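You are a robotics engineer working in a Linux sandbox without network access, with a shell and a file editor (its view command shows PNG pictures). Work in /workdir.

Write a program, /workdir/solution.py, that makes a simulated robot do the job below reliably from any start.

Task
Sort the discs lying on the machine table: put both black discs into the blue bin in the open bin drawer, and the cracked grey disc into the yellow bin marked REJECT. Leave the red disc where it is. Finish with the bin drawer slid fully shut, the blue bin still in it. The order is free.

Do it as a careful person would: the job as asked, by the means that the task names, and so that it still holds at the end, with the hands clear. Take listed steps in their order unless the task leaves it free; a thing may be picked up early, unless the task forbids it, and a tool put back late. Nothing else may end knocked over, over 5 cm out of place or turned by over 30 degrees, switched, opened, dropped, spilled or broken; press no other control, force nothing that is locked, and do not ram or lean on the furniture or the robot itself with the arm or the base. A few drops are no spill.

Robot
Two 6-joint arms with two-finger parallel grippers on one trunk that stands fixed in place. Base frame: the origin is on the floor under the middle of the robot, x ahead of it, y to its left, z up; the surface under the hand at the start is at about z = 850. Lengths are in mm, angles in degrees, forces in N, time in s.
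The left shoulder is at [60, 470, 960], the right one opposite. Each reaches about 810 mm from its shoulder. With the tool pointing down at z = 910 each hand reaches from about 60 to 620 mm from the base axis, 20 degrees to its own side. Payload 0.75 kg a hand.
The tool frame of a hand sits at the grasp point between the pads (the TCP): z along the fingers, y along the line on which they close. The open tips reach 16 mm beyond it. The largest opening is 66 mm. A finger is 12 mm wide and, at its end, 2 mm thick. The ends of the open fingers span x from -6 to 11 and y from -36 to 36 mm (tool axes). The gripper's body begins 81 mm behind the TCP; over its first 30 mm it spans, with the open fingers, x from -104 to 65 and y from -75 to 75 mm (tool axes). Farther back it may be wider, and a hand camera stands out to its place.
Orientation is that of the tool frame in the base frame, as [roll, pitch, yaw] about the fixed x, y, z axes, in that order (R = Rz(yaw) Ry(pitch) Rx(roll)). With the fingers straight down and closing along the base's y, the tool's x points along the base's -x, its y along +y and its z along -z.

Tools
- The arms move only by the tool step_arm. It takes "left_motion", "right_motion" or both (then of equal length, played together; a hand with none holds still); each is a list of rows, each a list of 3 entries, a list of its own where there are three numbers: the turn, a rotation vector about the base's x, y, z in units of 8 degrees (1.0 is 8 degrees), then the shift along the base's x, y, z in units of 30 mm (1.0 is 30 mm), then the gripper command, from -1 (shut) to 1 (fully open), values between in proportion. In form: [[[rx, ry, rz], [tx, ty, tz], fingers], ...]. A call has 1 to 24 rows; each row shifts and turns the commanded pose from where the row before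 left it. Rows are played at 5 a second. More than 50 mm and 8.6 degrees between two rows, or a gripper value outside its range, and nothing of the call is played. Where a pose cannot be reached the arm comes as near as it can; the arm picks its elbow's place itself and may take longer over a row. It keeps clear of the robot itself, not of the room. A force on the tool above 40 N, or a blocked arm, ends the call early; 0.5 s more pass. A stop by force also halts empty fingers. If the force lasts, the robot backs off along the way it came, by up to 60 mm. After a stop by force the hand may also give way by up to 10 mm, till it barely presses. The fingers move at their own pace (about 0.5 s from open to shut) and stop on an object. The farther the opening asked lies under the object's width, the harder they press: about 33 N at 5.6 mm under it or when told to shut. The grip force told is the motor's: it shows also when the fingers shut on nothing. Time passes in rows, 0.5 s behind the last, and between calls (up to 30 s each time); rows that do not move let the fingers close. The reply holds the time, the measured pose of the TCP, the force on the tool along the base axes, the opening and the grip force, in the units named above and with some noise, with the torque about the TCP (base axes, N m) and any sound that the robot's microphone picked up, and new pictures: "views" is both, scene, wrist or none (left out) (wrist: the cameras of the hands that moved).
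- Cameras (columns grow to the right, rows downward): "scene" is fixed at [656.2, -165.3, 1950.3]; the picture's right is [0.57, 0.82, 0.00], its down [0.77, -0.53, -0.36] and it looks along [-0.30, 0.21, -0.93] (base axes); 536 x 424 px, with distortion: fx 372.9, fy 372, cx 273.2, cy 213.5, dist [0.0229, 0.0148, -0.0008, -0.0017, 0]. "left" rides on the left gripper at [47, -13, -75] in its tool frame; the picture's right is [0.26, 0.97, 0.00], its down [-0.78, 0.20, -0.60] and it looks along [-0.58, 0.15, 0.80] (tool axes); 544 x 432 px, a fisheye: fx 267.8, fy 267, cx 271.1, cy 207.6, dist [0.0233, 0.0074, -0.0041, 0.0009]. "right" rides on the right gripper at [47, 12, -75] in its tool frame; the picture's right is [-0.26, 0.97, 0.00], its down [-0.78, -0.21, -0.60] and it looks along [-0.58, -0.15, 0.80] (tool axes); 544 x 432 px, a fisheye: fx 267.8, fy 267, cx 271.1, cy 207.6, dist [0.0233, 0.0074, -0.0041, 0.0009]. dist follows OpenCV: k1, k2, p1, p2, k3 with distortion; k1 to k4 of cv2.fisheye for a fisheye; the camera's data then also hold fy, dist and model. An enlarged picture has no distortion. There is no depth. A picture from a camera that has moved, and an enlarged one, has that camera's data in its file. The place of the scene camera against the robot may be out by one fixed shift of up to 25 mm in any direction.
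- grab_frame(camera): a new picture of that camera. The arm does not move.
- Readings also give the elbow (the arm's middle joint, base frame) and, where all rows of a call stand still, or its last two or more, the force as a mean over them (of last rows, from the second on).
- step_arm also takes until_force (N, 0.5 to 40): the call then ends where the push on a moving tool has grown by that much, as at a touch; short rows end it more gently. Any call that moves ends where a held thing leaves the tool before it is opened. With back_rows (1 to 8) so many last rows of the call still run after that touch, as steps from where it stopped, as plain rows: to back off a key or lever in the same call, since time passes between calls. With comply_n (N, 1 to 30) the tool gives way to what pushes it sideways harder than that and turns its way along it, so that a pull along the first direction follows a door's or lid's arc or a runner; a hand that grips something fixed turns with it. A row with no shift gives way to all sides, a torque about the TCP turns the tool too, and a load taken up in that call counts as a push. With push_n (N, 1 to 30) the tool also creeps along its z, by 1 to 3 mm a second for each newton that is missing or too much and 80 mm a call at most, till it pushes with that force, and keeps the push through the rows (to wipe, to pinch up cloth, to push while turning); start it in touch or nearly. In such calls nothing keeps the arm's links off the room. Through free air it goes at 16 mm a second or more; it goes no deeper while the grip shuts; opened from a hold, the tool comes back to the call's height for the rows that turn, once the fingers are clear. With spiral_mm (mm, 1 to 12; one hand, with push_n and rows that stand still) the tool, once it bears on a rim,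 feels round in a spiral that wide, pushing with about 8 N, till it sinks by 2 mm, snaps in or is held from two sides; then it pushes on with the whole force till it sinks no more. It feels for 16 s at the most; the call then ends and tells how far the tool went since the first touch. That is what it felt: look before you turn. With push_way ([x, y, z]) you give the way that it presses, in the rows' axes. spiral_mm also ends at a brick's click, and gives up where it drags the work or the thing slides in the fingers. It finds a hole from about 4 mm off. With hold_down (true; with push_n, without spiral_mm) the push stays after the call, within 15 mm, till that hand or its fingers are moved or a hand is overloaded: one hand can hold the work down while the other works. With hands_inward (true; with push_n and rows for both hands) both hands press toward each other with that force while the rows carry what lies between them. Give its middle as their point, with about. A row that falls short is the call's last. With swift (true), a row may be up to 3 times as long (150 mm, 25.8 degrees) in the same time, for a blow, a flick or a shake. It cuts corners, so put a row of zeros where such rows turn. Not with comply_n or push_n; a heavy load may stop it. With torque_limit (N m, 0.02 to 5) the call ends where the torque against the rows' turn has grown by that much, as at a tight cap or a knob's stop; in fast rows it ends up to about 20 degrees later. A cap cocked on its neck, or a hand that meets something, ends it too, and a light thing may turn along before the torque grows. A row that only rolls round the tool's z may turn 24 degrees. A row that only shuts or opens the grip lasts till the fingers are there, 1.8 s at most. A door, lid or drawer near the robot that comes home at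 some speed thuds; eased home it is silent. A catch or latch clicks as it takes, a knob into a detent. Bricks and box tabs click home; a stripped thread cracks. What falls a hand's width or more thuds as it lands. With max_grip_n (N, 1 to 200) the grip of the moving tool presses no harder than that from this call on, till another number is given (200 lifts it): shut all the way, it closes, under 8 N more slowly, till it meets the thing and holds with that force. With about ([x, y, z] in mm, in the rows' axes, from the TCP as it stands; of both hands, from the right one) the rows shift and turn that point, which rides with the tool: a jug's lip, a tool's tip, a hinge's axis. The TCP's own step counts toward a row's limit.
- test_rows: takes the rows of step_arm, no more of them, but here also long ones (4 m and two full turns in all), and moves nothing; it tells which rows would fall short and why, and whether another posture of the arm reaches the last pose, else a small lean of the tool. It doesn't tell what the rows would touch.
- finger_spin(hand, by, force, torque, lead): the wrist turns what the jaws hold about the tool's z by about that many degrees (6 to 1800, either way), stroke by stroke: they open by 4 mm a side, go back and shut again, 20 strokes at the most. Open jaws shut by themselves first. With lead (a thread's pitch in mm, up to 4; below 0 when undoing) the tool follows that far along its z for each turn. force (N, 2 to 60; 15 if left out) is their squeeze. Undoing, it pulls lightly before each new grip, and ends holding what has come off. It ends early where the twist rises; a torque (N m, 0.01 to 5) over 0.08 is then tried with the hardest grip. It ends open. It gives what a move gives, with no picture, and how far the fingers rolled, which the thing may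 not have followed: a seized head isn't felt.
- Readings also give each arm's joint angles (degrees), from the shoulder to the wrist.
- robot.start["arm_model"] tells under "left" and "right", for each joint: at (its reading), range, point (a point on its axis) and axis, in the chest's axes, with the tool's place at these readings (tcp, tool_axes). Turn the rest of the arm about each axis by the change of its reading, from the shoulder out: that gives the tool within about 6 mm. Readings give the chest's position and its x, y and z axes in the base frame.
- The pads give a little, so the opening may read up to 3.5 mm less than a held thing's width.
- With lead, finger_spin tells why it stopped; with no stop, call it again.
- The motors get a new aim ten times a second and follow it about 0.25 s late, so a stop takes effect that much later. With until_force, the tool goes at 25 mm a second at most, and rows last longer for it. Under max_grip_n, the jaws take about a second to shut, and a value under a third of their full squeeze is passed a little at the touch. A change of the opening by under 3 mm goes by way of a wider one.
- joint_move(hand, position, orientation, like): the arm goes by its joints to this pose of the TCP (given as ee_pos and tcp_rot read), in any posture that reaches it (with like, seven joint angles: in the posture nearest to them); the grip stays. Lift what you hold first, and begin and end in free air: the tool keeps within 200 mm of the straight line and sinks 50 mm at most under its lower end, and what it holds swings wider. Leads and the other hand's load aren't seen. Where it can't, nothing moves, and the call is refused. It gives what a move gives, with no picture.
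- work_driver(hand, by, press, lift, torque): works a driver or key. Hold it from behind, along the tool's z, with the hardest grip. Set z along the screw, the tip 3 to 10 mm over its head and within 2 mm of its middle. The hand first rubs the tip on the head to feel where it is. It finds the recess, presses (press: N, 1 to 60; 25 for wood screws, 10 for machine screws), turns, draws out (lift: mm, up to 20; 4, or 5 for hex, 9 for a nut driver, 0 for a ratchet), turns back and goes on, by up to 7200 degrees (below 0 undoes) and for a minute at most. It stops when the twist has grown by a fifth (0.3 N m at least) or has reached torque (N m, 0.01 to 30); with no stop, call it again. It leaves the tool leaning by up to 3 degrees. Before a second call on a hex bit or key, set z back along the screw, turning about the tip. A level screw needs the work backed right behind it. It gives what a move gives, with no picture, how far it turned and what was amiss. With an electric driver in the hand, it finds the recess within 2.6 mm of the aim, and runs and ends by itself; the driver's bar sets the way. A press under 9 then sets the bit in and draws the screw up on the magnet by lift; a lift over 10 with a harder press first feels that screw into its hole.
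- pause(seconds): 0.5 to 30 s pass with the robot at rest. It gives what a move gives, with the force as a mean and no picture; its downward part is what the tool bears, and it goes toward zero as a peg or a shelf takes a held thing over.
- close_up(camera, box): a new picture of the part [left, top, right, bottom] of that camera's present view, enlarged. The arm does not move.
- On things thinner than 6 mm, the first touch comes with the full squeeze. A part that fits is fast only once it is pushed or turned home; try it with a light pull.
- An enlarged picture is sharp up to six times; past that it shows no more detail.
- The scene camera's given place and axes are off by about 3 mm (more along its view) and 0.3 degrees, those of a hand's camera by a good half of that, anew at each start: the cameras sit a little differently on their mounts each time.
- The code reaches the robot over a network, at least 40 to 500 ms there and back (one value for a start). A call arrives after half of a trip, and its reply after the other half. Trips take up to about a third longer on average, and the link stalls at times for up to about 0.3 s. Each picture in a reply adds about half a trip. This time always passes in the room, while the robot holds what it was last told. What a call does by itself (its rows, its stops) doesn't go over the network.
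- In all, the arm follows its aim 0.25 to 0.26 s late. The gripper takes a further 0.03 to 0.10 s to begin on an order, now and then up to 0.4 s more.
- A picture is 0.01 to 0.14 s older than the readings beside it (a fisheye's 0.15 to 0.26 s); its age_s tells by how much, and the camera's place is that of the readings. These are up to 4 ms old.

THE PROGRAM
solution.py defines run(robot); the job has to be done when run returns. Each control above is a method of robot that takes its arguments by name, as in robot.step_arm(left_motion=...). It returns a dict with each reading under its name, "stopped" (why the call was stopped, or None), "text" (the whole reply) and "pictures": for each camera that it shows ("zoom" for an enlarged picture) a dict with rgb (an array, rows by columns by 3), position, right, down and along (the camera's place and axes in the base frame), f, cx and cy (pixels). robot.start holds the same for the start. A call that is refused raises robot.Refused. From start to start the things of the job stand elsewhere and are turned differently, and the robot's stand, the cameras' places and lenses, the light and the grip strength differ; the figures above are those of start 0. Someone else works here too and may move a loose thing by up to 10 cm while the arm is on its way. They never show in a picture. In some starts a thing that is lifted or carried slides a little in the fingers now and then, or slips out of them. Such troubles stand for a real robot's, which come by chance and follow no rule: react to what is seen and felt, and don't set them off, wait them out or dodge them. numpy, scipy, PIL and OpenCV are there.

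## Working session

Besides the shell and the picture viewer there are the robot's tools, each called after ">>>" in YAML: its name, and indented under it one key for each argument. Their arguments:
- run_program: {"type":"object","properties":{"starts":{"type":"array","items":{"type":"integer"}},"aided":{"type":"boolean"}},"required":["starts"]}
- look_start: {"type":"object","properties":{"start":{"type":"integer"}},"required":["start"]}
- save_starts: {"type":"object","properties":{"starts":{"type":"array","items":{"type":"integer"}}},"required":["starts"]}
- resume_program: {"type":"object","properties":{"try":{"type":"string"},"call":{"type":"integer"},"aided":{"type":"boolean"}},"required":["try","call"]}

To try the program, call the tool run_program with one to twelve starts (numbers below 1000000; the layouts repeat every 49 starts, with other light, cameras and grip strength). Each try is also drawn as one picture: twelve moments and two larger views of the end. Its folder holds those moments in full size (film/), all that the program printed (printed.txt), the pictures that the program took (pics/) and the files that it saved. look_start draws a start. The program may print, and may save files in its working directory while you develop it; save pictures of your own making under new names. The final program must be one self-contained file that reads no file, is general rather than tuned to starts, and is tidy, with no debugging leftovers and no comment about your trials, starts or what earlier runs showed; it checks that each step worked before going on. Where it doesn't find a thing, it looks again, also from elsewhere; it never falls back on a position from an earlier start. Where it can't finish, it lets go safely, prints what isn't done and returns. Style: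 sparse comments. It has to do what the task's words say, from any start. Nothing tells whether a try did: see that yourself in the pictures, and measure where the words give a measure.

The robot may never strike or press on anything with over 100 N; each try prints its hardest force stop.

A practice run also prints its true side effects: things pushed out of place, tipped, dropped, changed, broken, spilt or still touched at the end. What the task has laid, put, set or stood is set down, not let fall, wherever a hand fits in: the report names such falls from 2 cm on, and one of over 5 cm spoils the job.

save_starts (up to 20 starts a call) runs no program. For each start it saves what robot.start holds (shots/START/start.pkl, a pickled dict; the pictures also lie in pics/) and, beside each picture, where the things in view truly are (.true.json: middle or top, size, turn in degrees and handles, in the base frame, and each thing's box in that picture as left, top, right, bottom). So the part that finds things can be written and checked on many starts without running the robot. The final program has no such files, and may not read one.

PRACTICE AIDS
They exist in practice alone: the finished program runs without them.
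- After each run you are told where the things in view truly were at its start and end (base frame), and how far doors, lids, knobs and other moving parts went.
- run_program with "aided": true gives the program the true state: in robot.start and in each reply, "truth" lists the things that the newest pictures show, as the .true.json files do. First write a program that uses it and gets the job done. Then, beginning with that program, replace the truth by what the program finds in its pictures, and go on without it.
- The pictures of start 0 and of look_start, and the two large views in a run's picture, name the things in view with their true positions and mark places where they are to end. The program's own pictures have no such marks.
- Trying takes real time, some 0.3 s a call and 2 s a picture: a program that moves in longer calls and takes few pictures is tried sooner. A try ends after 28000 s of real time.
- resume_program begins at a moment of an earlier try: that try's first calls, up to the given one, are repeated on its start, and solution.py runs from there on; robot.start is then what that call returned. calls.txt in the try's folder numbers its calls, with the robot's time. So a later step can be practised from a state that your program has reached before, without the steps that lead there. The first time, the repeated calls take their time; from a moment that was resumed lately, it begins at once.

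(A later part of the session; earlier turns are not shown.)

View /workdir/runs/024_start33/film.png

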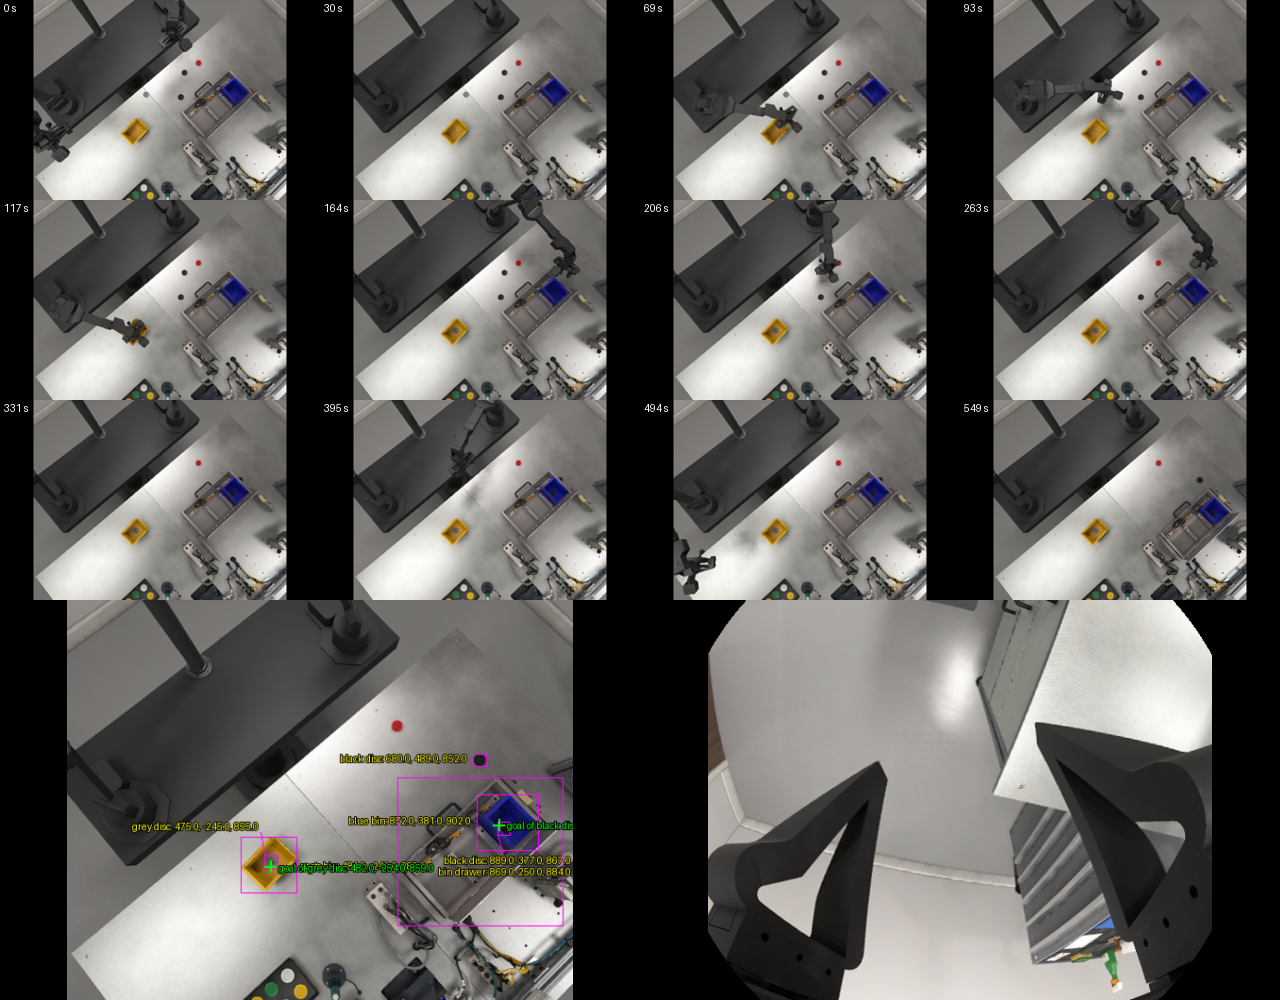

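>>> run_program:
  starts: [84,85,86,87,88,89,90,91,92,93,94,95]

```text
start 84: the program ran to its end; ended at 359 s after 281 calls; force stops 1, the hardest at 40 N; side effects: none; picture: runs/025_start84/film.png
truly, at the start (base frame, mm): black disc middle [422.0, 18.0, 852.0], turned -121.0 degrees; blue bin middle [664.0, 337.0, 902.0], turned -90.0 degrees; black disc middle [360.0, 163.0, 852.0], turned 66.0 degrees; grey disc middle [287.0, -205.0, 852.0], turned -150.0 degrees; parts bin middle [492.0, -280.0, 889.0], turned -15.0 degrees; bin drawer middle [649.0, 200.0, 884.0], slid to 170.0 (shut 0.0, open 170.0); red disc middle [315.0, 400.0, 852.0], turned -90.0 degrees
truly, at the end (base frame, mm): black disc middle [844.0, 341.0, 872.0], turned 179.0 degrees; blue bin middle [834.0, 337.0, 902.0], turned -90.0 degrees; black disc middle [845.0, 339.0, 867.0], turned 7.0 degrees; grey disc middle [486.0, -284.0, 855.0], turned 167.0 degrees; parts bin middle [492.0, -280.0, 889.0], turned -15.0 degrees; bin drawer middle [819.0, 200.0, 884.0], slid to -0.0 (shut 0.0, open 170.0); red disc middle [315.0, 400.0, 852.0], turned -90.0 degrees
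truly, parts that move: bin drawer slides from 0 (shut) to 170 (open) mm: 170 at the start, 0 to 170 on the way, -0 at the end; suction pen button slides from 0 (shut) to 3 (open) mm: -0 at the start, -0 to -0 on the way, -0 at the end; top machine drawer slides from 0 (shut) to 360 (open) mm: 0 at the start, 0 to 0 on the way, 0 at the end; lower machine drawer slides from 0 (shut) to 360 (open) mm: 0 at the start, 0 to 0 on the way, 0 at the end; upper locking lever turns from 0 (shut) to 42 (open) degrees: -0 at the start, -0 to -0 on the way, -0 at the end; lower locking lever turns from 0 (shut) to 36 (open) degrees: 0 at the start, 0 to 0 on the way, 0 at the end
[271] STOP stopped in row 1 (left hand): the force on the tool passed its limit at 40 N (the readings are from after the stop); the commanded pose is now the mea
[281] Done: the discs are sorted and the drawer is shut.

start 85: the program ran to its end; ended at 433 s after 300 calls; force stops 0; side effects: none; picture: runs/025_start85/film.png
truly, at the start (base frame, mm): black disc middle [280.0, -68.0, 852.0], turned 60.0 degrees; blue bin middle [663.0, 337.0, 902.0], turned -90.0 degrees; black disc middle [459.0, 193.0, 852.0], turned 4.0 degrees; grey disc middle [423.0, -171.0, 852.0], turned 94.0 degrees; parts bin middle [474.0, -395.0, 889.0], turned 175.0 degrees; bin drawer middle [649.0, 200.0, 884.0], slid to 170.0 (shut 0.0, open 170.0); red disc middle [362.0, 326.0, 852.0], turned -90.0 degrees
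truly, at the end (base frame, mm): black disc middle [830.0, 340.0, 872.0], turned -4.0 degrees; blue bin middle [833.0, 337.0, 902.0], turned -90.0 degrees; black disc middle [835.0, 339.0, 867.0], turned -84.0 degrees; grey disc middle [469.0, -391.0, 855.0], turned 74.0 degrees; parts bin middle [474.0, -395.0, 889.0], turned 175.0 degrees; bin drawer middle [819.0, 200.0, 884.0], slid to -0.0 (shut 0.0, open 170.0)
truly, parts that move: bin drawer slides from 0 (shut) to 170 (open) mm: 170 at the start, 0 to 170 on the way, -0 at the end; suction pen button slides from 0 (shut) to 3 (open) mm: -0 at the start, -0 to -0 on the way, -0 at the end; top machine drawer slides from 0 (shut) to 360 (open) mm: 0 at the start, 0 to 0 on the way, 0 at the end; upper locking lever turns from 0 (shut) to 42 (open) degrees: -0 at the start, -0 to -0 on the way, -0 at the end; lower locking lever turns from 0 (shut) to 36 (open) degrees: 0 at the start, 0 to 0 on the way, 0 at the end; second cupboard door turns from 0 (shut) to 110 (open) degrees: 0 at the start, 0 to 0 on the way, 0 at the end
[300] Done: the discs are sorted and the drawer is shut.

start 86: the program ran to its end; ended at 666 s after 456 calls; force stops 1, the hardest at 40 N; side effects: stock black was dropped, not set down; black disc was let fall 8 cm into its place; picture: runs/025_start86/film.png
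truly, at the start (base frame, mm): black disc middle [344.0, 206.0, 852.0], turned -35.0 degrees; blue bin middle [655.0, 334.0, 902.0], turned 90.0 degrees; black disc middle [341.0, 307.0, 852.0], turned 171.0 degrees; grey disc middle [365.0, -190.0, 852.0], turned -26.0 degrees; parts bin middle [496.0, -133.0, 889.0], turned 40.0 degrees; bin drawer middle [649.0, 200.0, 884.0], slid to 170.0 (shut 0.0, open 170.0); red disc middle [394.0, 400.0, 852.0], turned -90.0 degrees
truly, at the end (base frame, mm): black disc middle [843.0, 336.0, 867.0], turned -111.0 degrees; blue bin middle [826.0, 334.0, 902.0], turned 90.0 degrees; black disc middle [844.0, 311.0, 872.0], turned -129.0 degrees; grey disc middle [494.0, -135.0, 855.0], turned 1.0 degrees; parts bin middle [496.0, -133.0, 889.0], turned 40.0 degrees; bin drawer middle [819.0, 200.0, 884.0], slid to -0.0 (shut 0.0, open 170.0); red disc middle [394.0, 400.0, 852.0], turned -90.0 degrees
truly, parts that move: bin drawer slides from 0 (shut) to 170 (open) mm: 170 at the start, 0 to 170 on the way, -0 at the end; top machine drawer slides from 0 (shut) to 360 (open) mm: 0 at the start, 0 to 0 on the way, 0 at the end; suction pen button slides from 0 (shut) to 3 (open) mm: -0 at the start, -0 to -0 on the way, -0 at the end; upper locking lever turns from 0 (shut) to 42 (open) degrees: -0 at the start, -0 to -0 on the way, -0 at the end; lower locking lever turns from 0 (shut) to 36 (open) degrees: 0 at the start, 0 to 0 on the way, 0 at the end
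[161] STOP stopped in row 1 (left hand): the force on the tool passed its limit at 40 N (the readings are from after the stop); the commanded pose is now the mea
[176] STOP stopped in row 7 (left hand): the held thing left the tool; the commanded pose is now the measured one
[177] Looking again: the disc slipped out of the fingers
[188] SHORT row 3 (row 3: the arm is stretched; short by 7.0 mm and 1.0 degrees)
[325] STOP stopped in row 4 (left hand): the held thing left the tool; the commanded pose is now the measured one
[326] Looking again: the disc slipped out of the fingers
[404] STOP stopped in row 19 (left hand): the held thing left the tool; the commanded pose is now the measured one
[456] Not done: 1 disc(s) slipped and fell into the bin instead of being set down

start 87: the program ran to its end; ended at 1019 s after 773 calls; force stops 1, the hardest at 40 N; side effects: none; picture: runs/025_start87/film.png
truly, at the start (base frame, mm): black disc middle [425.0, 180.0, 852.0], turned 174.0 degrees; blue bin middle [713.0, 337.0, 902.0], turned -90.0 degrees; black disc middle [341.0, 304.0, 852.0], turned -10.0 degrees; grey disc middle [343.0, 104.0, 852.0], turned -178.0 degrees; parts bin middle [498.0, -135.0, 889.0], turned 16.0 degrees; bin drawer middle [699.0, 200.0, 884.0], slid to 170.0 (shut 0.0, open 170.0); red disc middle [412.0, 525.0, 852.0], turned -90.0 degrees
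truly, at the end (base frame, mm): black disc middle [899.0, 343.0, 872.0], turned -53.0 degrees; blue bin middle [884.0, 337.0, 902.0], turned -90.0 degrees; black disc middle [898.0, 341.0, 867.0], turned -86.0 degrees; grey disc middle [490.0, -139.0, 855.0], turned 137.0 degrees; parts bin middle [498.0, -135.0, 889.0], turned 16.0 degrees; bin drawer middle [869.0, 200.0, 884.0], slid to -0.0 (shut 0.0, open 170.0); red disc middle [412.0, 525.0, 852.0], turned -90.0 degrees
truly, parts that move: bin drawer slides from 0 (shut) to 170 (open) mm: 170 at the start, 0 to 170 on the way, -0 at the end; top machine drawer slides from 0 (shut) to 360 (open) mm: 0 at the start, 0 to 0 on the way, 0 at the end; suction pen button slides from 0 (shut) to 3 (open) mm: -0 at the start, -0 to -0 on the way, -0 at the end; second cupboard door turns from 0 (shut) to 110 (open) degrees: 0 at the start, 0 to 0 on the way, 0 at the end; upper locking lever turns from 0 (shut) to 42 (open) degrees: -0 at the start, -0 to -0 on the way, -0 at the end; lower locking lever turns from 0 (shut) to 36 (open) degrees: 0 at the start, 0 to 0 on the way, 0 at the end; first cupboard door turns from 0 (shut) to 110 (open) degrees: 0 at the start, 0 to 0 on the way, 0 at the end
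[763] STOP stopped in row 1 (left hand): the force on the tool passed its limit at 40 N (the readings are from after the stop); the commanded pose is now the mea
[773] Done: the discs are sorted and the drawer is shut.

start 88: the program ran to its end; ended at 418 s after 302 calls; force stops 2, the hardest at 40 N; side effects: none; picture: runs/025_start88/film.png
truly, at the start (base frame, mm): black disc middle [339.0, 88.0, 852.0], turned -141.0 degrees; blue bin middle [663.0, 287.0, 902.0], turned -90.0 degrees; black disc middle [322.0, 426.0, 852.0], turned 60.0 degrees; grey disc middle [424.0, -92.0, 852.0], turned -177.0 degrees; parts bin middle [457.0, -245.0, 889.0], turned 132.0 degrees; bin drawer middle [649.0, 150.0, 884.0], slid to 170.0 (shut 0.0, open 170.0); red disc middle [362.0, 497.0, 852.0], turned -90.0 degrees
truly, at the end (base frame, mm): black disc middle [842.0, 297.0, 867.0], turned 158.0 degrees; blue bin middle [833.0, 287.0, 902.0], turned -90.0 degrees; black disc middle [842.0, 288.0, 872.0], turned -31.0 degrees; grey disc middle [452.0, -240.0, 855.0], turned 106.0 degrees; parts bin middle [455.0, -246.0, 889.0], turned 131.0 degrees; bin drawer middle [819.0, 150.0, 884.0], slid to -0.0 (shut 0.0, open 170.0); red disc middle [362.0, 497.0, 852.0], turned -90.0 degrees
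truly, parts that move: bin drawer slides from 0 (shut) to 170 (open) mm: 170 at the start, 0 to 170 on the way, -0 at the end; top machine drawer slides from 0 (shut) to 360 (open) mm: 0 at the start, 0 to 0 on the way, 0 at the end; suction pen button slides from 0 (shut) to 3 (open) mm: -0 at the start, -0 to -0 on the way, -0 at the end; upper locking lever turns from 0 (shut) to 42 (open) degrees: -0 at the start, -0 to -0 on the way, -0 at the end; lower locking lever turns from 0 (shut) to 36 (open) degrees: 0 at the start, 0 to 0 on the way, 0 at the end; second cupboard door turns from 0 (shut) to 110 (open) degrees: 0 at the start, 0 to 0 on the way, 0 at the end
[237] STOP stopped in row 1 (left hand): the force on the tool passed its limit at 40 N (the readings are from after the stop); the commanded pose is now the mea
[292] STOP stopped in row 1 (left hand): the force on the tool passed its limit at 40 N (the readings are from after the stop); the commanded pose is now the mea
[302] Done: the discs are sorted and the drawer is shut.

start 89: the program ran to its end; ended at 396 s after 301 calls; force stops 1, the hardest at 40 N; side effects: none; picture: runs/025_start89/film.png
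truly, at the start (base frame, mm): black disc middle [308.0, 54.0, 852.0], turned 152.0 degrees; blue bin middle [713.0, 337.0, 902.0], turned -90.0 degrees; black disc middle [440.0, 200.0, 852.0], turned -39.0 degrees; grey disc middle [406.0, -4.0, 852.0], turned -144.0 degrees; parts bin middle [494.0, -361.0, 889.0], turned 15.0 degrees; bin drawer middle [699.0, 200.0, 884.0], slid to 170.0 (shut 0.0, open 170.0); red disc middle [412.0, 362.0, 852.0], turned -90.0 degrees
truly, at the end (base frame, mm): black disc middle [897.0, 344.0, 867.0], turned 92.0 degrees; blue bin middle [884.0, 337.0, 902.0], turned -90.0 degrees; black disc middle [900.0, 341.0, 872.0], turned -116.0 degrees; grey disc middle [489.0, -367.0, 855.0], turned -174.0 degrees; parts bin middle [492.0, -361.0, 889.0], turned 15.0 degrees; bin drawer middle [869.0, 200.0, 884.0], slid to -0.0 (shut 0.0, open 170.0)
truly, parts that move: bin drawer slides from 0 (shut) to 170 (open) mm: 170 at the start, 0 to 170 on the way, -0 at the end; top machine drawer slides from 0 (shut) to 360 (open) mm: 0 at the start, 0 to 0 on the way, 0 at the end; suction pen button slides from 0 (shut) to 3 (open) mm: -0 at the start, -0 to -0 on the way, -0 at the end; lower machine drawer slides from 0 (shut) to 360 (open) mm: 0 at the start, 0 to 0 on the way, 0 at the end; second cupboard door turns from 0 (shut) to 110 (open) degrees: 0 at the start, 0 to 0 on the way, 0 at the end; upper locking lever turns from 0 (shut) to 42 (open) degrees: -0 at the start, -0 to -0 on the way, -0 at the end; lower locking lever turns from 0 (shut) to 36 (open) degrees: 0 at the start, 0 to 0 on the way, 0 at the end
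[291] STOP stopped in row 1 (left hand): the force on the tool passed its limit at 40 N (the readings are from after the stop); the commanded pose is now the mea
[301] Done: the discs are sorted and the drawer is shut.

start 90: the program ran to its end; ended at 1677 s after 1114 calls; force stops 1, the hardest at 40 N; side effects: none; picture: runs/025_start90/film.png
truly, at the start (base frame, mm): black disc middle [511.0, 165.0, 852.0], turned 94.0 degrees; blue bin middle [714.0, 387.0, 902.0], turned -90.0 degrees; black disc middle [500.0, 370.0, 852.0], turned -107.0 degrees; grey disc middle [494.0, -69.0, 852.0], turned -98.0 degrees; parts bin middle [520.0, -189.0, 889.0], turned -39.0 degrees; bin drawer middle [699.0, 250.0, 884.0], slid to 170.0 (shut 0.0, open 170.0); red disc middle [530.0, 450.0, 852.0], turned -90.0 degrees
truly, at the end (base frame, mm): black disc middle [346.0, 2.0, 852.0], turned 81.0 degrees; blue bin middle [884.0, 387.0, 902.0], turned -90.0 degrees; black disc middle [896.0, 395.0, 867.0], turned -169.0 degrees; grey disc middle [518.0, -183.0, 855.0], turned -106.0 degrees; parts bin middle [520.0, -189.0, 889.0], turned -39.0 degrees; bin drawer middle [869.0, 250.0, 884.0], slid to -0.0 (shut 0.0, open 170.0)
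truly, parts that move: bin drawer slides from 0 (shut) to 170 (open) mm: 170 at the start, 0 to 170 on the way, -0 at the end; top machine drawer slides from 0 (shut) to 360 (open) mm: 0 at the start, 0 to 0 on the way, 0 at the end; suction pen button slides from 0 (shut) to 3 (open) mm: -0 at the start, -0 to -0 on the way, -0 at the end; upper locking lever turns from 0 (shut) to 42 (open) degrees: -0 at the start, -0 to -0 on the way, -0 at the end; second cupboard door turns from 0 (shut) to 110 (open) degrees: 0 at the start, 0 to 0 on the way, 0 at the end; lower locking lever turns from 0 (shut) to 36 (open) degrees: 0 at the start, 0 to 0 on the way, 0 at the end
[1104] STOP stopped in row 1 (left hand): the force on the tool passed its limit at 40 N (the readings are from after the stop); the commanded pose is now the mea
[1114] Not done: 1 black disc(s) not seen in the blue bin

start 91: the program ran to its end; ended at 634 s after 402 calls; force stops 1, the hardest at 40 N; side effects: none; picture: runs/025_start91/film.png
truly, at the start (base frame, mm): black disc middle [341.0, 144.0, 852.0], turned -138.0 degrees; blue bin middle [713.0, 387.0, 902.0], turned -90.0 degrees; black disc middle [539.0, 429.0, 852.0], turned -64.0 degrees; grey disc middle [427.0, 109.0, 852.0], turned -30.0 degrees; parts bin middle [517.0, -121.0, 889.0], turned -107.0 degrees; bin drawer middle [699.0, 250.0, 884.0], slid to 170.0 (shut 0.0, open 170.0); red disc middle [412.0, 532.0, 852.0], turned -90.0 degrees
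truly, at the end (base frame, mm): black disc middle [906.0, 390.0, 867.0], turned 161.0 degrees; blue bin middle [884.0, 387.0, 902.0], turned -90.0 degrees; black disc middle [907.0, 392.0, 872.0], turned -156.0 degrees; grey disc middle [515.0, -132.0, 855.0], turned 13.0 degrees; parts bin middle [519.0, -119.0, 889.0], turned -107.0 degrees; bin drawer middle [869.0, 250.0, 884.0], slid to -0.0 (shut 0.0, open 170.0); red disc middle [412.0, 532.0, 852.0], turned -90.0 degrees
truly, parts that move: bin drawer slides from 0 (shut) to 170 (open) mm: 170 at the start, 0 to 170 on the way, -0 at the end; top machine drawer slides from 0 (shut) to 360 (open) mm: 0 at the start, 0 to 0 on the way, 0 at the end; upper locking lever turns from 0 (shut) to 42 (open) degrees: -0 at the start, -0 to -0 on the way, -0 at the end; lower locking lever turns from 0 (shut) to 36 (open) degrees: 0 at the start, 0 to 0 on the way, 0 at the end; second cupboard door turns from 0 (shut) to 110 (open) degrees: 0 at the start, 0 to 0 on the way, 0 at the end; suction pen button slides from 0 (shut) to 3 (open) mm: -0 at the start, -0 to -0 on the way, -0 at the end
[392] STOP stopped in row 1 (left hand): the force on the tool passed its limit at 40 N (the readings are from after the stop); the commanded pose is now the mea
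[402] Done: the discs are sorted and the drawer is shut.

start 92: the program ran to its end; ended at 437 s after 301 calls; force stops 1, the hardest at 40 N; side effects: none; picture: runs/025_start92/film.png
truly, at the start (base frame, mm): black disc middle [359.0, 70.0, 852.0], turned -32.0 degrees; blue bin middle [663.0, 337.0, 902.0], turned -90.0 degrees; black disc middle [381.0, 341.0, 852.0], turned -106.0 degrees; grey disc middle [480.0, -15.0, 852.0], turned 75.0 degrees; parts bin middle [473.0, -190.0, 889.0], turned -107.0 degrees; bin drawer middle [649.0, 200.0, 884.0], slid to 170.0 (shut 0.0, open 170.0); red disc middle [428.0, 400.0, 852.0], turned -90.0 degrees
truly, at the end (base frame, mm): black disc middle [845.0, 338.0, 867.0], turned -98.0 degrees; blue bin middle [835.0, 336.0, 902.0], turned -90.0 degrees; black disc middle [836.0, 339.0, 872.0], turned 178.0 degrees; grey disc middle [469.0, -198.0, 855.0], turned 119.0 degrees; parts bin middle [474.0, -190.0, 889.0], turned -107.0 degrees; bin drawer middle [819.0, 200.0, 884.0], slid to -0.0 (shut 0.0, open 170.0)
truly, parts that move: bin drawer slides from 0 (shut) to 170 (open) mm: 170 at the start, 0 to 170 on the way, -0 at the end; top machine drawer slides from 0 (shut) to 360 (open) mm: 0 at the start, 0 to 0 on the way, 0 at the end; suction pen button slides from 0 (shut) to 3 (open) mm: -0 at the start, -0 to -0 on the way, -0 at the end; upper locking lever turns from 0 (shut) to 42 (open) degrees: -0 at the start, -0 to -0 on the way, -0 at the end; lower locking lever turns from 0 (shut) to 36 (open) degrees: 0 at the start, 0 to 0 on the way, 0 at the end
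[231] STOP stopped in row 1 (left hand): the force on the tool passed its limit at 40 N (the readings are from after the stop); the commanded pose is now the mea
[301] Done: the discs are sorted and the drawer is shut.

start 93: the program ran to its end; ended at 715 s after 482 calls; force stops 0; side effects: none; picture: runs/025_start93/film.png
truly, at the start (base frame, mm): black disc middle [489.0, -111.0, 852.0], turned 170.0 degrees; blue bin middle [664.0, 337.0, 902.0], turned -90.0 degrees; black disc middle [417.0, 170.0, 852.0], turned 172.0 degrees; grey disc middle [340.0, -101.0, 852.0], turned -58.0 degrees; parts bin middle [497.0, -264.0, 889.0], turned 67.0 degrees; bin drawer middle [649.0, 200.0, 884.0], slid to 170.0 (shut 0.0, open 170.0); red disc middle [362.0, 252.0, 852.0], turned -90.0 degrees
truly, at the end (base frame, mm): black disc middle [839.0, 341.0, 872.0], turned 126.0 degrees; blue bin middle [833.0, 337.0, 902.0], turned -90.0 degrees; black disc middle [843.0, 340.0, 867.0], turned -17.0 degrees; grey disc middle [499.0, -265.0, 855.0], turned -18.0 degrees; parts bin middle [493.0, -262.0, 889.0], turned 67.0 degrees; bin drawer middle [819.0, 200.0, 884.0], slid to -0.0 (shut 0.0, open 170.0)
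truly, parts that move: bin drawer slides from 0 (shut) to 170 (open) mm: 170 at the start, 0 to 170 on the way, -0 at the end; top machine drawer slides from 0 (shut) to 360 (open) mm: 0 at the start, 0 to 0 on the way, 0 at the end; suction pen button slides from 0 (shut) to 3 (open) mm: -0 at the start, -0 to -0 on the way, -0 at the end; upper locking lever turns from 0 (shut) to 42 (open) degrees: -0 at the start, -0 to -0 on the way, -0 at the end; lower locking lever turns from 0 (shut) to 36 (open) degrees: 0 at the start, 0 to 0 on the way, 0 at the end; second cupboard door turns from 0 (shut) to 110 (open) degrees: 0 at the start, 0 to 0 on the way, 0 at the end
[159] STOP stopped in row 4 (left hand): the held thing left the tool; the commanded pose is now the measured one
[160] Looking again: the disc slipped out of the fingers
[225] STOP stopped in row 11 (left hand): the held thing left the tool; the commanded pose is now the measured one
[226] Looking again: the disc slipped out of the fingers
[482] Done: the discs are sorted and the drawer is shut.

start 94: the program ran to its end; ended at 478 s after 337 calls; force stops 1, the hardest at 40 N; side effects: none; picture: runs/025_start94/film.png
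truly, at the start (base frame, mm): black disc middle [543.0, 83.0, 852.0], turned -51.0 degrees; blue bin middle [714.0, 387.0, 902.0], turned -90.0 degrees; black disc middle [508.0, 316.0, 852.0], turned -11.0 degrees; grey disc middle [437.0, -7.0, 852.0], turned 13.0 degrees; parts bin middle [530.0, -184.0, 889.0], turned 173.0 degrees; bin drawer middle [699.0, 250.0, 884.0], slid to 170.0 (shut 0.0, open 170.0); red disc middle [525.0, 450.0, 852.0], turned -90.0 degrees
truly, at the end (base frame, mm): black disc middle [903.0, 389.0, 871.0], turned -134.0 degrees; blue bin middle [880.0, 388.0, 902.0], turned -89.0 degrees; black disc middle [872.0, 399.0, 867.0], turned -85.0 degrees; grey disc middle [453.0, -140.0, 855.0], turned 7.0 degrees; parts bin middle [462.0, -149.0, 889.0], turned 174.0 degrees; bin drawer middle [869.0, 250.0, 884.0], slid to -0.0 (shut 0.0, open 170.0)
truly, parts that move: bin drawer slides from 0 (shut) to 170 (open) mm: 170 at the start, 0 to 170 on the way, -0 at the end; top machine drawer slides from 0 (shut) to 360 (open) mm: 0 at the start, 0 to 0 on the way, 0 at the end; suction pen button slides from 0 (shut) to 3 (open) mm: -0 at the start, -0 to -0 on the way, -0 at the end; upper locking lever turns from 0 (shut) to 42 (open) degrees: -0 at the start, -0 to -0 on the way, -0 at the end; lower locking lever turns from 0 (shut) to 36 (open) degrees: 0 at the start, 0 to 0 on the way, 0 at the end
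[37] Looking again: the yellow bin has been moved
[327] STOP stopped in row 1 (left hand): the force on the tool passed its limit at 40 N (the readings are from after the stop); the commanded pose is now the mea
[337] Done: the discs are sorted and the drawer is shut.

start 95: the program ran to its end; ended at 415 s after 284 calls; force stops 2, the hardest at 44 N; side effects: none; picture: runs/025_start95/film.png
truly, at the start (base frame, mm): black disc middle [445.0, 59.0, 852.0], turned -72.0 degrees; blue bin middle [664.0, 337.0, 902.0], turned -90.0 degrees; black disc middle [311.0, 441.0, 852.0], turned -49.0 degrees; grey disc middle [353.0, 43.0, 852.0], turned 142.0 degrees; parts bin middle [451.0, -194.0, 889.0], turned -84.0 degrees; bin drawer middle [649.0, 200.0, 884.0], slid to 170.0 (shut 0.0, open 170.0); red disc middle [362.0, 502.0, 852.0], turned -90.0 degrees
truly, at the end (base frame, mm): black disc middle [836.0, 341.0, 872.0], turned -131.0 degrees; blue bin middle [834.0, 336.0, 902.0], turned -90.0 degrees; black disc middle [841.0, 339.0, 867.0], turned -140.0 degrees; grey disc middle [451.0, -200.0, 855.0], turned -152.0 degrees; parts bin middle [451.0, -194.0, 889.0], turned -84.0 degrees; bin drawer middle [819.0, 200.0, 884.0], slid to -0.0 (shut 0.0, open 170.0); red disc middle [362.0, 502.0, 852.0], turned -90.0 degrees
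truly, parts that move: bin drawer slides from 0 (shut) to 170 (open) mm: 170 at the start, 0 to 170 on the way, -0 at the end; suction pen button slides from 0 (shut) to 3 (open) mm: -0 at the start, -0 to -0 on the way, -0 at the end; top machine drawer slides from 0 (shut) to 360 (open) mm: 0 at the start, 0 to 0 on the way, 0 at the end; upper locking lever turns from 0 (shut) to 42 (open) degrees: -0 at the start, -0 to -0 on the way, -0 at the end; lower locking lever turns from 0 (shut) to 36 (open) degrees: 0 at the start, 0 to 0 on the way, 0 at the end; first cupboard door turns from 0 (shut) to 110 (open) degrees: 0 at the start, 0 to 0 on the way, 0 at the end
[140] STOP stopped in row 1 (left hand): the force on the tool passed its limit at 44 N (the readings are from after the stop); the commanded pose is now the mea
[274] STOP stopped in row 1 (left hand): the force on the tool passed its limit at 40 N (the readings are from after the stop); the commanded pose is now the mea
[284] Done: the discs are sorted and the drawer is shut.
```

```bash
cd /workdir; for s in 87 90 91 93; do echo == $s; grep "way\|stepped\|STOP\|Look\|bin \|set down\|take\|SHORT" runs/025_start$s/dev.txt | cut -c1-170 | head -44; done
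```

```text
== 87
[26] take right grey [345. 106.] direct
[31] bin yellow Bin([ 496.7 -132.8  851.5] 105.9 m0.99) was Bin([ 499.9 -131.3  850. ] 105.9 m0.98)
[31] set down 4.729154981337045 [-3.  4.  4.] [ 0.  0. -1.] [-0.96 -0.27  0.  ]
[31]   way [[-131.0, 4.0, 32.0], [-121.0, 4.0, 32.0], [-110.0, 4.0, 44.0], [-99.0, 4.0, 54.0], [-95.0, 4.0, 54.0], [-85.0, 4.0, 60.0], [-75.0, 4.0, 61.0], [-59.0, 4.0, 61
[83]   stepped True [   1.52    1.63 -104.1 ] 108.10104209440226 [ 0.56  0.33 -0.24] [ 1.86 -1.33  5.9 ]
[102] take left black [344. 304.] direct
[106] bin blue Bin([710.  334.1 863.8] -0.6 m0.99) was Bin([712.5 338.1 862. ] -0.0 m0.99)
[106] set down 20.760512186797186 [18.    4.   19.51] [ 0.44 -0.09 -0.89] [ 0.03  1.   -0.09]
[106]   way [[-208.0, 6.0, 20.0], [-196.0, 6.0, 21.0], [-185.0, 6.0, 32.0], [-174.0, 6.0, 43.0], [-162.0, 6.0, 55.0], [-154.0, 6.0, 60.0], [-150.0, 6.0, 61.0], [-146.0, 6
[168]   stepped True [ -1.18  -0.27 -22.81] 39.81831640714836 [ 0.63 -0.06  0.16] [4.9  0.53 5.74]
[184] take left black [428. 181.] direct
[188] bin blue Bin([710.  334.9 865.2] -0.5 m0.99) was Bin([712.5 338.1 862. ] -0.0 m0.98)
[188] set down 20.97800328260763 [18.  4. 22.] [ 0.49 -0.1  -0.87] [ 0.03  0.99 -0.1 ]
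[239] take left black [345.   3.] direct
[243] bin blue Bin([710.  334.9 864.5] -0.0 m0.99) was Bin([712.5 338.1 862. ] -0.0 m0.98)
[243] set down 21.11705857450745 [18.    4.   22.15] [ 0.49 -0.1  -0.87] [ 0.03  0.99 -0.1 ]
[298] take left black [344.   0.] direct
[302] bin blue Bin([710.  334.9 864.5] -0.0 m0.98) was Bin([712.5 338.1 862. ] -0.0 m0.99)
[302] set down 21.11487377465379 [18.    4.   22.15] [ 0.49 -0.1  -0.87] [ 0.03  0.99 -0.1 ]
[360] take left black [350.   1.] direct
[364] bin blue Bin([710.  334.8 865.2] -0.1 m0.99) was Bin([712.5 338.  862. ] -0.1 m0.98)
[364] set down 21.09899561278197 [18.    4.   22.13] [ 0.49 -0.1  -0.87] [ 0.03  0.99 -0.1 ]
[422] take left black [345.  -1.] direct
[426] bin blue Bin([710.8 335.4 865.2] 0.2 m0.95) was Bin([712.5 337.9 862. ] -0.3 m0.99)
[426] set down 21.163816647346046 [18.   4.  22.2] [ 0.49 -0.1  -0.87] [ 0.02  0.99 -0.1 ]
[477] take left black [345.   1.] direct
[481] bin blue Bin([710.  334.9 864.5] -0.1 m0.99) was Bin([712.5 338.1 862. ] -0.1 m0.99)
[481] set down 21.087113955543675 [18.    4.   22.12] [ 0.49 -0.1  -0.87] [ 0.03  0.99 -0.1 ]
[534] take left black [345.   0.] direct
[538] bin blue Bin([710.  334.8 865.2] -0.2 m0.99) was Bin([712.5 338.1 862. ] -0.2 m0.98)
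[538] set down 21.0734695364945 [18.   4.  22.1] [ 0.49 -0.1  -0.87] [ 0.03  0.99 -0.1 ]
[592] take left black [346.   0.] direct
[596] bin blue Bin([710.  334.9 865.2] -0.2 m0.99) was Bin([712.5 338.1 862. ] -0.2 m0.98)
[596] set down 21.077610550305405 [18.    4.   22.11] [ 0.49 -0.1  -0.87] [ 0.03  0.99 -0.1 ]
[652] take left black [342.   0.] direct
[656] bin blue Bin([709.3 334.7 865.2] -0.8 m0.99) was Bin([712.5 338.  862. ] -0.2 m0.99)
[656] set down 21.25969290172486 [18.    4.   20.35] [ 0.44 -0.09 -0.89] [ 0.03  1.   -0.09]
[656]   way [[-208.0, 6.0, 19.0], [-196.0, 6.0, 19.0], [-184.0, 6.0, 31.0], [-173.0, 6.0, 42.0], [-162.0, 6.0, 53.0], [-156.0, 6.0, 57.0], [-152.0, 6.0, 57.0], [-140.0, 6
[718]   stepped True [ -4.03   6.15 -34.55] 54.2261712374268 [-0.99 -0.29 -0.05] [ 8.28  0.2  12.41]
[763] STOP stopped in row 1 (left hand): the force on the tool passed its limit at 40 N (the readings are from after the stop); the commanded pose is now the mea
== 90
[26] take right grey [492. -73.] direct
[30] bin yellow Bin([ 520.7 -189.3  852.5] 51.5 m0.99) was Bin([ 519.  -193.5  850. ] 51.3 m0.99)
[30] set down 4.510453666017962 [-0.    4.    5.28] [ 0.03  0.04 -1.  ] [-0.78  0.62 -0.  ]
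[30]   way [[-130.0, 4.0, 32.0], [-120.0, 4.0, 32.0], [-109.0, 4.0, 42.0], [-98.0, 4.0, 53.0], [-84.0, 4.0, 60.0], [-74.0, 4.0, 61.0], [-58.0, 4.0, 61.0], [-42.0, 4.0, 61
[85]   stepped True [ -0.47   1.27 -33.02] 38.32585290128884 [-0.25 -0.14 -0.27] [ 2.49  4.13 -1.2 ]
[101] take left black [498. 368.] direct
[105] bin blue Bin([707.5 388.9 867.8] 0.1 m0.93) was Bin([713.5 387.1 862. ] 0.7 m0.93)
[105] set down 16.848337966192545 [18.    4.   16.34] [ 0.4  -0.05 -0.91] [ 0.01  1.   -0.05]
[155] take left black [344.  -1.] direct
[159] bin blue Bin([708.3 388.9 867. ] -0.0 m0.93) was Bin([713.5 387.1 862. ] 0.7 m0.93)
[159] set down 16.88764240177499 [15.    8.   14.22] [ 0.4  -0.05 -0.91] [ 0.01  1.   -0.05]
[208] take left black [345.  -1.] direct
[212] bin blue Bin([708.4 388.9 866.2] -0.0 m0.95) was Bin([713.7 387.2 862. ] 0.5 m0.93)
[212] set down 16.880651058771384 [15.    8.   14.23] [ 0.4  -0.05 -0.91] [ 0.01  1.   -0.05]
[212]   way [[-210.0, 9.0, 18.0], [-198.0, 9.0, 18.0], [-186.0, 9.0, 30.0], [-174.0, 9.0, 42.0], [-162.0, 9.0, 54.0], [-154.0, 9.0, 56.0], [-150.0, 9.0, 60.0], [-144.0, 9
[276]   stepped True [  1.46  -0.41 -27.74] 39.33500102472192 [ 0.   -0.14  0.16] [3.96 0.59 9.53]
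[293] take left black [510. 162.] direct
[297] bin blue Bin([707.8 388.2 867. ] -0.5 m0.96) was Bin([713.8 387.2 862. ] 0.6 m0.92)
[297] set down 17.507450282664838 [21.    4.   20.31] [ 0.45 -0.06 -0.89] [ 0.02  1.   -0.05]
[350] take left black [345.  -3.] direct
[354] bin blue Bin([707.8 388.9 867.8] -0.2 m0.94) was Bin([713.8 387.1 862. ] 0.5 m0.92)
[354] set down 17.444368942151673 [21.   -0.   20.32] [ 0.45 -0.06 -0.89] [ 0.02  1.   -0.05]
[401] take left black [344.  -2.] direct
[405] bin blue Bin([708.6 388.9 867.8] 0.1 m0.92) was Bin([713.8 387.2 862. ] 0.6 m0.92)
[405] set down 17.66808187978903 [21.    0.   20.32] [ 0.45 -0.06 -0.89] [ 0.01  1.   -0.06]
[457] take left black [345.  -2.] direct
[461] bin blue Bin([707.8 388.2 867.8] -0.5 m0.92) was Bin([713.8 387.2 862. ] 0.6 m0.92)
[461] set down 17.550895012040417 [21.    4.   20.31] [ 0.45 -0.06 -0.89] [ 0.02  1.   -0.05]
[513] take left black [346.   0.] direct
[517] bin blue Bin([708.4 388.9 867. ] 0.0 m0.92) was Bin([713.7 387.2 862. ] 0.6 m0.92)
[517] set down 17.575889298976477 [21.    0.   20.32] [ 0.45 -0.06 -0.89] [ 0.01  1.   -0.06]
[568] take left black [343.  -1.] direct
[572] bin blue Bin([707.9 388.2 867. ] -0.1 m0.94) was Bin([713.9 387.2 862. ] 0.4 m0.92)
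[572] set down 17.437375176560433 [21.    0.   20.32] [ 0.45 -0.06 -0.89] [ 0.02  1.   -0.06]
[626] take left black [345.  -2.] direct
[630] bin blue Bin([704.5 388.9 868.8] -0.0 m0.99) was Bin([713.7 387.2 862. ] 0.5 m0.92)
[630] set down 16.86484618336796 [21.   -0.   20.32] [ 0.45 -0.06 -0.89] [ 0.01  1.   -0.06]
[683] take left black [345.  -2.] direct
[687] bin blue Bin([708.7 388.9 867. ] -0.0 m0.89) was Bin([713.9 387.1 862. ] 0.5 m0.92)
[687] set down 17.642871475466272 [21.    0.   20.32] [ 0.45 -0.06 -0.89] [ 0.01  1.   -0.06]
[742] take left black [344.  -2.] direct
[746] bin blue Bin([708.6 388.2 867.2] -0.6 m0.92) was Bin([713.8 387.2 862. ] 0.5 m0.92)
[746] set down 17.745192857243264 [21.    4.   20.31] [ 0.45 -0.06 -0.89] [ 0.02  1.   -0.05]
[795] take left black [348.  -2.] direct
== 91
[26] take left black [346. 144.] direct
[30] bin blue Bin([708.8 383.1 866. ] 0.4 m0.98) was Bin([717.1 387.1 862. ] 0.6 m0.82)
[30] set down 17.449194094822104 [21.    0.   19.88] [ 0.45 -0.06 -0.89] [ 0.01  1.   -0.06]
[78] take left black [348.   7.] direct
[82] bin blue Bin([711.3 382.8 865.2] -0.2 m0.92) was Bin([716.5 387.  862. ] 1.0 m0.82)
[82] set down 18.019509362039944 [21.    0.   19.66] [ 0.45 -0.06 -0.89] [ 0.02  1.   -0.06]
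[82]   way [[-209.0, 1.0, 19.0], [-197.0, 1.0, 19.0], [-186.0, 1.0, 30.0], [-175.0, 1.0, 42.0], [-163.0, 1.0, 53.0], [-157.0, 1.0, 57.0], [-153.0, 1.0, 57.0], [-141.0, 1.
[141]   stepped True [ -0.71   1.13 -24.38] 41.93217430992149 [-0.33  0.18 -0.12] [4.02 1.95 7.19]
[157] take left black [542. 428.] direct
[161] bin blue Bin([708.4 383.  866.2] 0.3 m0.99) was Bin([715.9 387.  862. ] 1.0 m0.83)
[161] set down 17.760158825077557 [21.    0.   20.33] [ 0.45 -0.06 -0.89] [ 0.01  1.   -0.06]
[211] take left black [350.   5.] direct
[215] bin blue Bin([711.6 383.  864.5] 0.0 m0.93) was Bin([716.8 387.  862. ] 0.7 m0.83)
[215] set down 18.582916254907268 [21.    0.   20.33] [ 0.45 -0.06 -0.89] [ 0.01  1.   -0.06]
[215]   way [[-209.0, 1.0, 20.0], [-197.0, 1.0, 20.0], [-186.0, 1.0, 31.0], [-174.0, 1.0, 42.0], [-163.0, 1.0, 54.0], [-157.0, 1.0, 57.0], [-153.0, 1.0, 57.0], [-141.0, 1
[275]   stepped True [ -0.28   0.83 -21.84] 40.17589944880126 [-0.25 -0.   -0.2 ] [3.63 1.08 5.52]
[291] take right grey [432. 109.] direct
[295] bin yellow Bin([ 520.6 -127.8  850. ] -16.5 m0.98) was Bin([ 521.6 -120.3  850. ] -17.0 m0.97)
[295] set down 5.022986419068311 [0.   0.   6.96] [ 0.08  0.06 -0.99] [-0.28 -0.96 -0.08]
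[295]   way [[-128.0, -3.0, 34.0], [-118.0, -3.0, 34.0], [-102.0, -3.0, 49.0], [-86.0, -3.0, 64.0], [-78.0, -3.0, 64.0], [-76.0, -3.0, 66.0], [-60.0, -3.0, 66.0], [-44.0,
[350]   stepped True [  0.93   0.11 -33.19] 39.88587802629252 [-0.07  0.02 -0.02] [3.74 1.1  6.43]
[392] STOP stopped in row 1 (left hand): the force on the tool passed its limit at 40 N (the readings are from after the stop); the commanded pose is now the mea
== 93
[26] take right grey [338. -98.] direct
[31] bin yellow Bin([ 497.2 -260.5  848.2] 156.7 m0.99) was Bin([ 494.7 -262.2  850. ] 156.6 m0.98)
[31] set down 5.067753935537724 [-3.  4.  4.] [ 0.  0. -1.] [-0.4  -0.92  0.  ]
[31]   way [[-3.0, 142.0, 36.0], [-3.0, 130.0, 36.0], [-3.0, 118.0, 49.0], [-3.0, 105.0, 62.0], [-3.0, 92.0, 74.0], [-3.0, 80.0, 86.0], [-3.0, 58.0, 86.0], [-3.0, 36.0, 8
[87]   stepped True [  0.52  -0.95 -39.55] 43.55004526010919 [-0.13  0.03 -0.03] [ 1.87  3.63 -8.85]
[104] take left black [416. 173.] direct
[108] bin blue Bin([662.7 337.4 858. ] -0.3 m0.98) was Bin([664.4 342.4 862. ] 0.2 m0.91)
[108] set down 11.145510310603672 [ 6.    0.   10.47] [ 0.25 -0.06 -0.97] [ 0.01  1.   -0.05]
[108]   way [[-218.0, 2.0, 26.0], [-206.0, 2.0, 27.0], [-193.0, 2.0, 40.0], [-180.0, 2.0, 52.0], [-168.0, 2.0, 65.0], [-152.0, 2.0, 69.0], [-136.0, 2.0, 73.0], [-120.0, 2
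[159] STOP stopped in row 4 (left hand): the held thing left the tool; the commanded pose is now the measured one
[160] Looking again: the disc slipped out of the fingers
[168] take left black [471. 347.] direct
[172] bin blue Bin([662.7 338.2 858.8] -0.3 m0.99) was Bin([664.4 342.4 862. ] 0.2 m0.91)
[172] set down 11.14723322849985 [ 6.   -0.   10.47] [ 0.25 -0.06 -0.97] [ 0.01  1.   -0.05]
[172]   way [[-218.0, 2.0, 25.0], [-206.0, 2.0, 26.0], [-193.0, 2.0, 39.0], [-180.0, 2.0, 52.0], [-168.0, 2.0, 64.0], [-152.0, 2.0, 68.0], [-136.0, 2.0, 73.0], [-120.0, 2
[225] STOP stopped in row 11 (left hand): the held thing left the tool; the commanded pose is now the measured one
[226] Looking again: the disc slipped out of the fingers
[234] take left black [487. 347.] direct
[238] bin blue Bin([663.2 338.2 857.2] 0.1 m0.99) was Bin([664.2 342.4 862. ] 0.1 m0.91)
[238] set down 11.139036995232216 [ 6.   -0.   10.47] [ 0.25 -0.06 -0.97] [ 0.01  1.   -0.06]
[238]   way [[-218.0, 2.0, 27.0], [-206.0, 2.0, 28.0], [-193.0, 2.0, 41.0], [-180.0, 2.0, 53.0], [-168.0, 2.0, 66.0], [-152.0, 2.0, 69.0], [-136.0, 2.0, 72.0], [-120.0, 2
[292]   stepped True [ -1.36  -3.2  -28.92] 37.67592279447888 [ 0.15  0.6  -0.04] [ 6.19  3.06 -9.42]
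[308] take right black [ 488. -109.] relay
[367] take left black [292.   2.] direct
[371] bin blue Bin([662.  337.7 858.8] -0.5 m1.00) was Bin([661.2 342.7 862. ] -0.5 m0.90)
[371] set down 12.349595824463083 [ 6.    0.   16.87] [ 0.25 -0.06 -0.97] [ 0.02  1.   -0.05]
[371]   way [[-218.0, 1.0, 25.0], [-206.0, 1.0, 26.0], [-193.0, 1.0, 39.0], [-181.0, 1.0, 52.0], [-168.0, 1.0, 64.0], [-152.0, 1.0, 68.0], [-136.0, 1.0, 73.0], [-120.0, 1
[427]   stepped True [ -0.13   1.25 -22.98] 39.390031379655966 [-0.04  0.6  -0.27] [ 3.67  2.95 -8.16]
```

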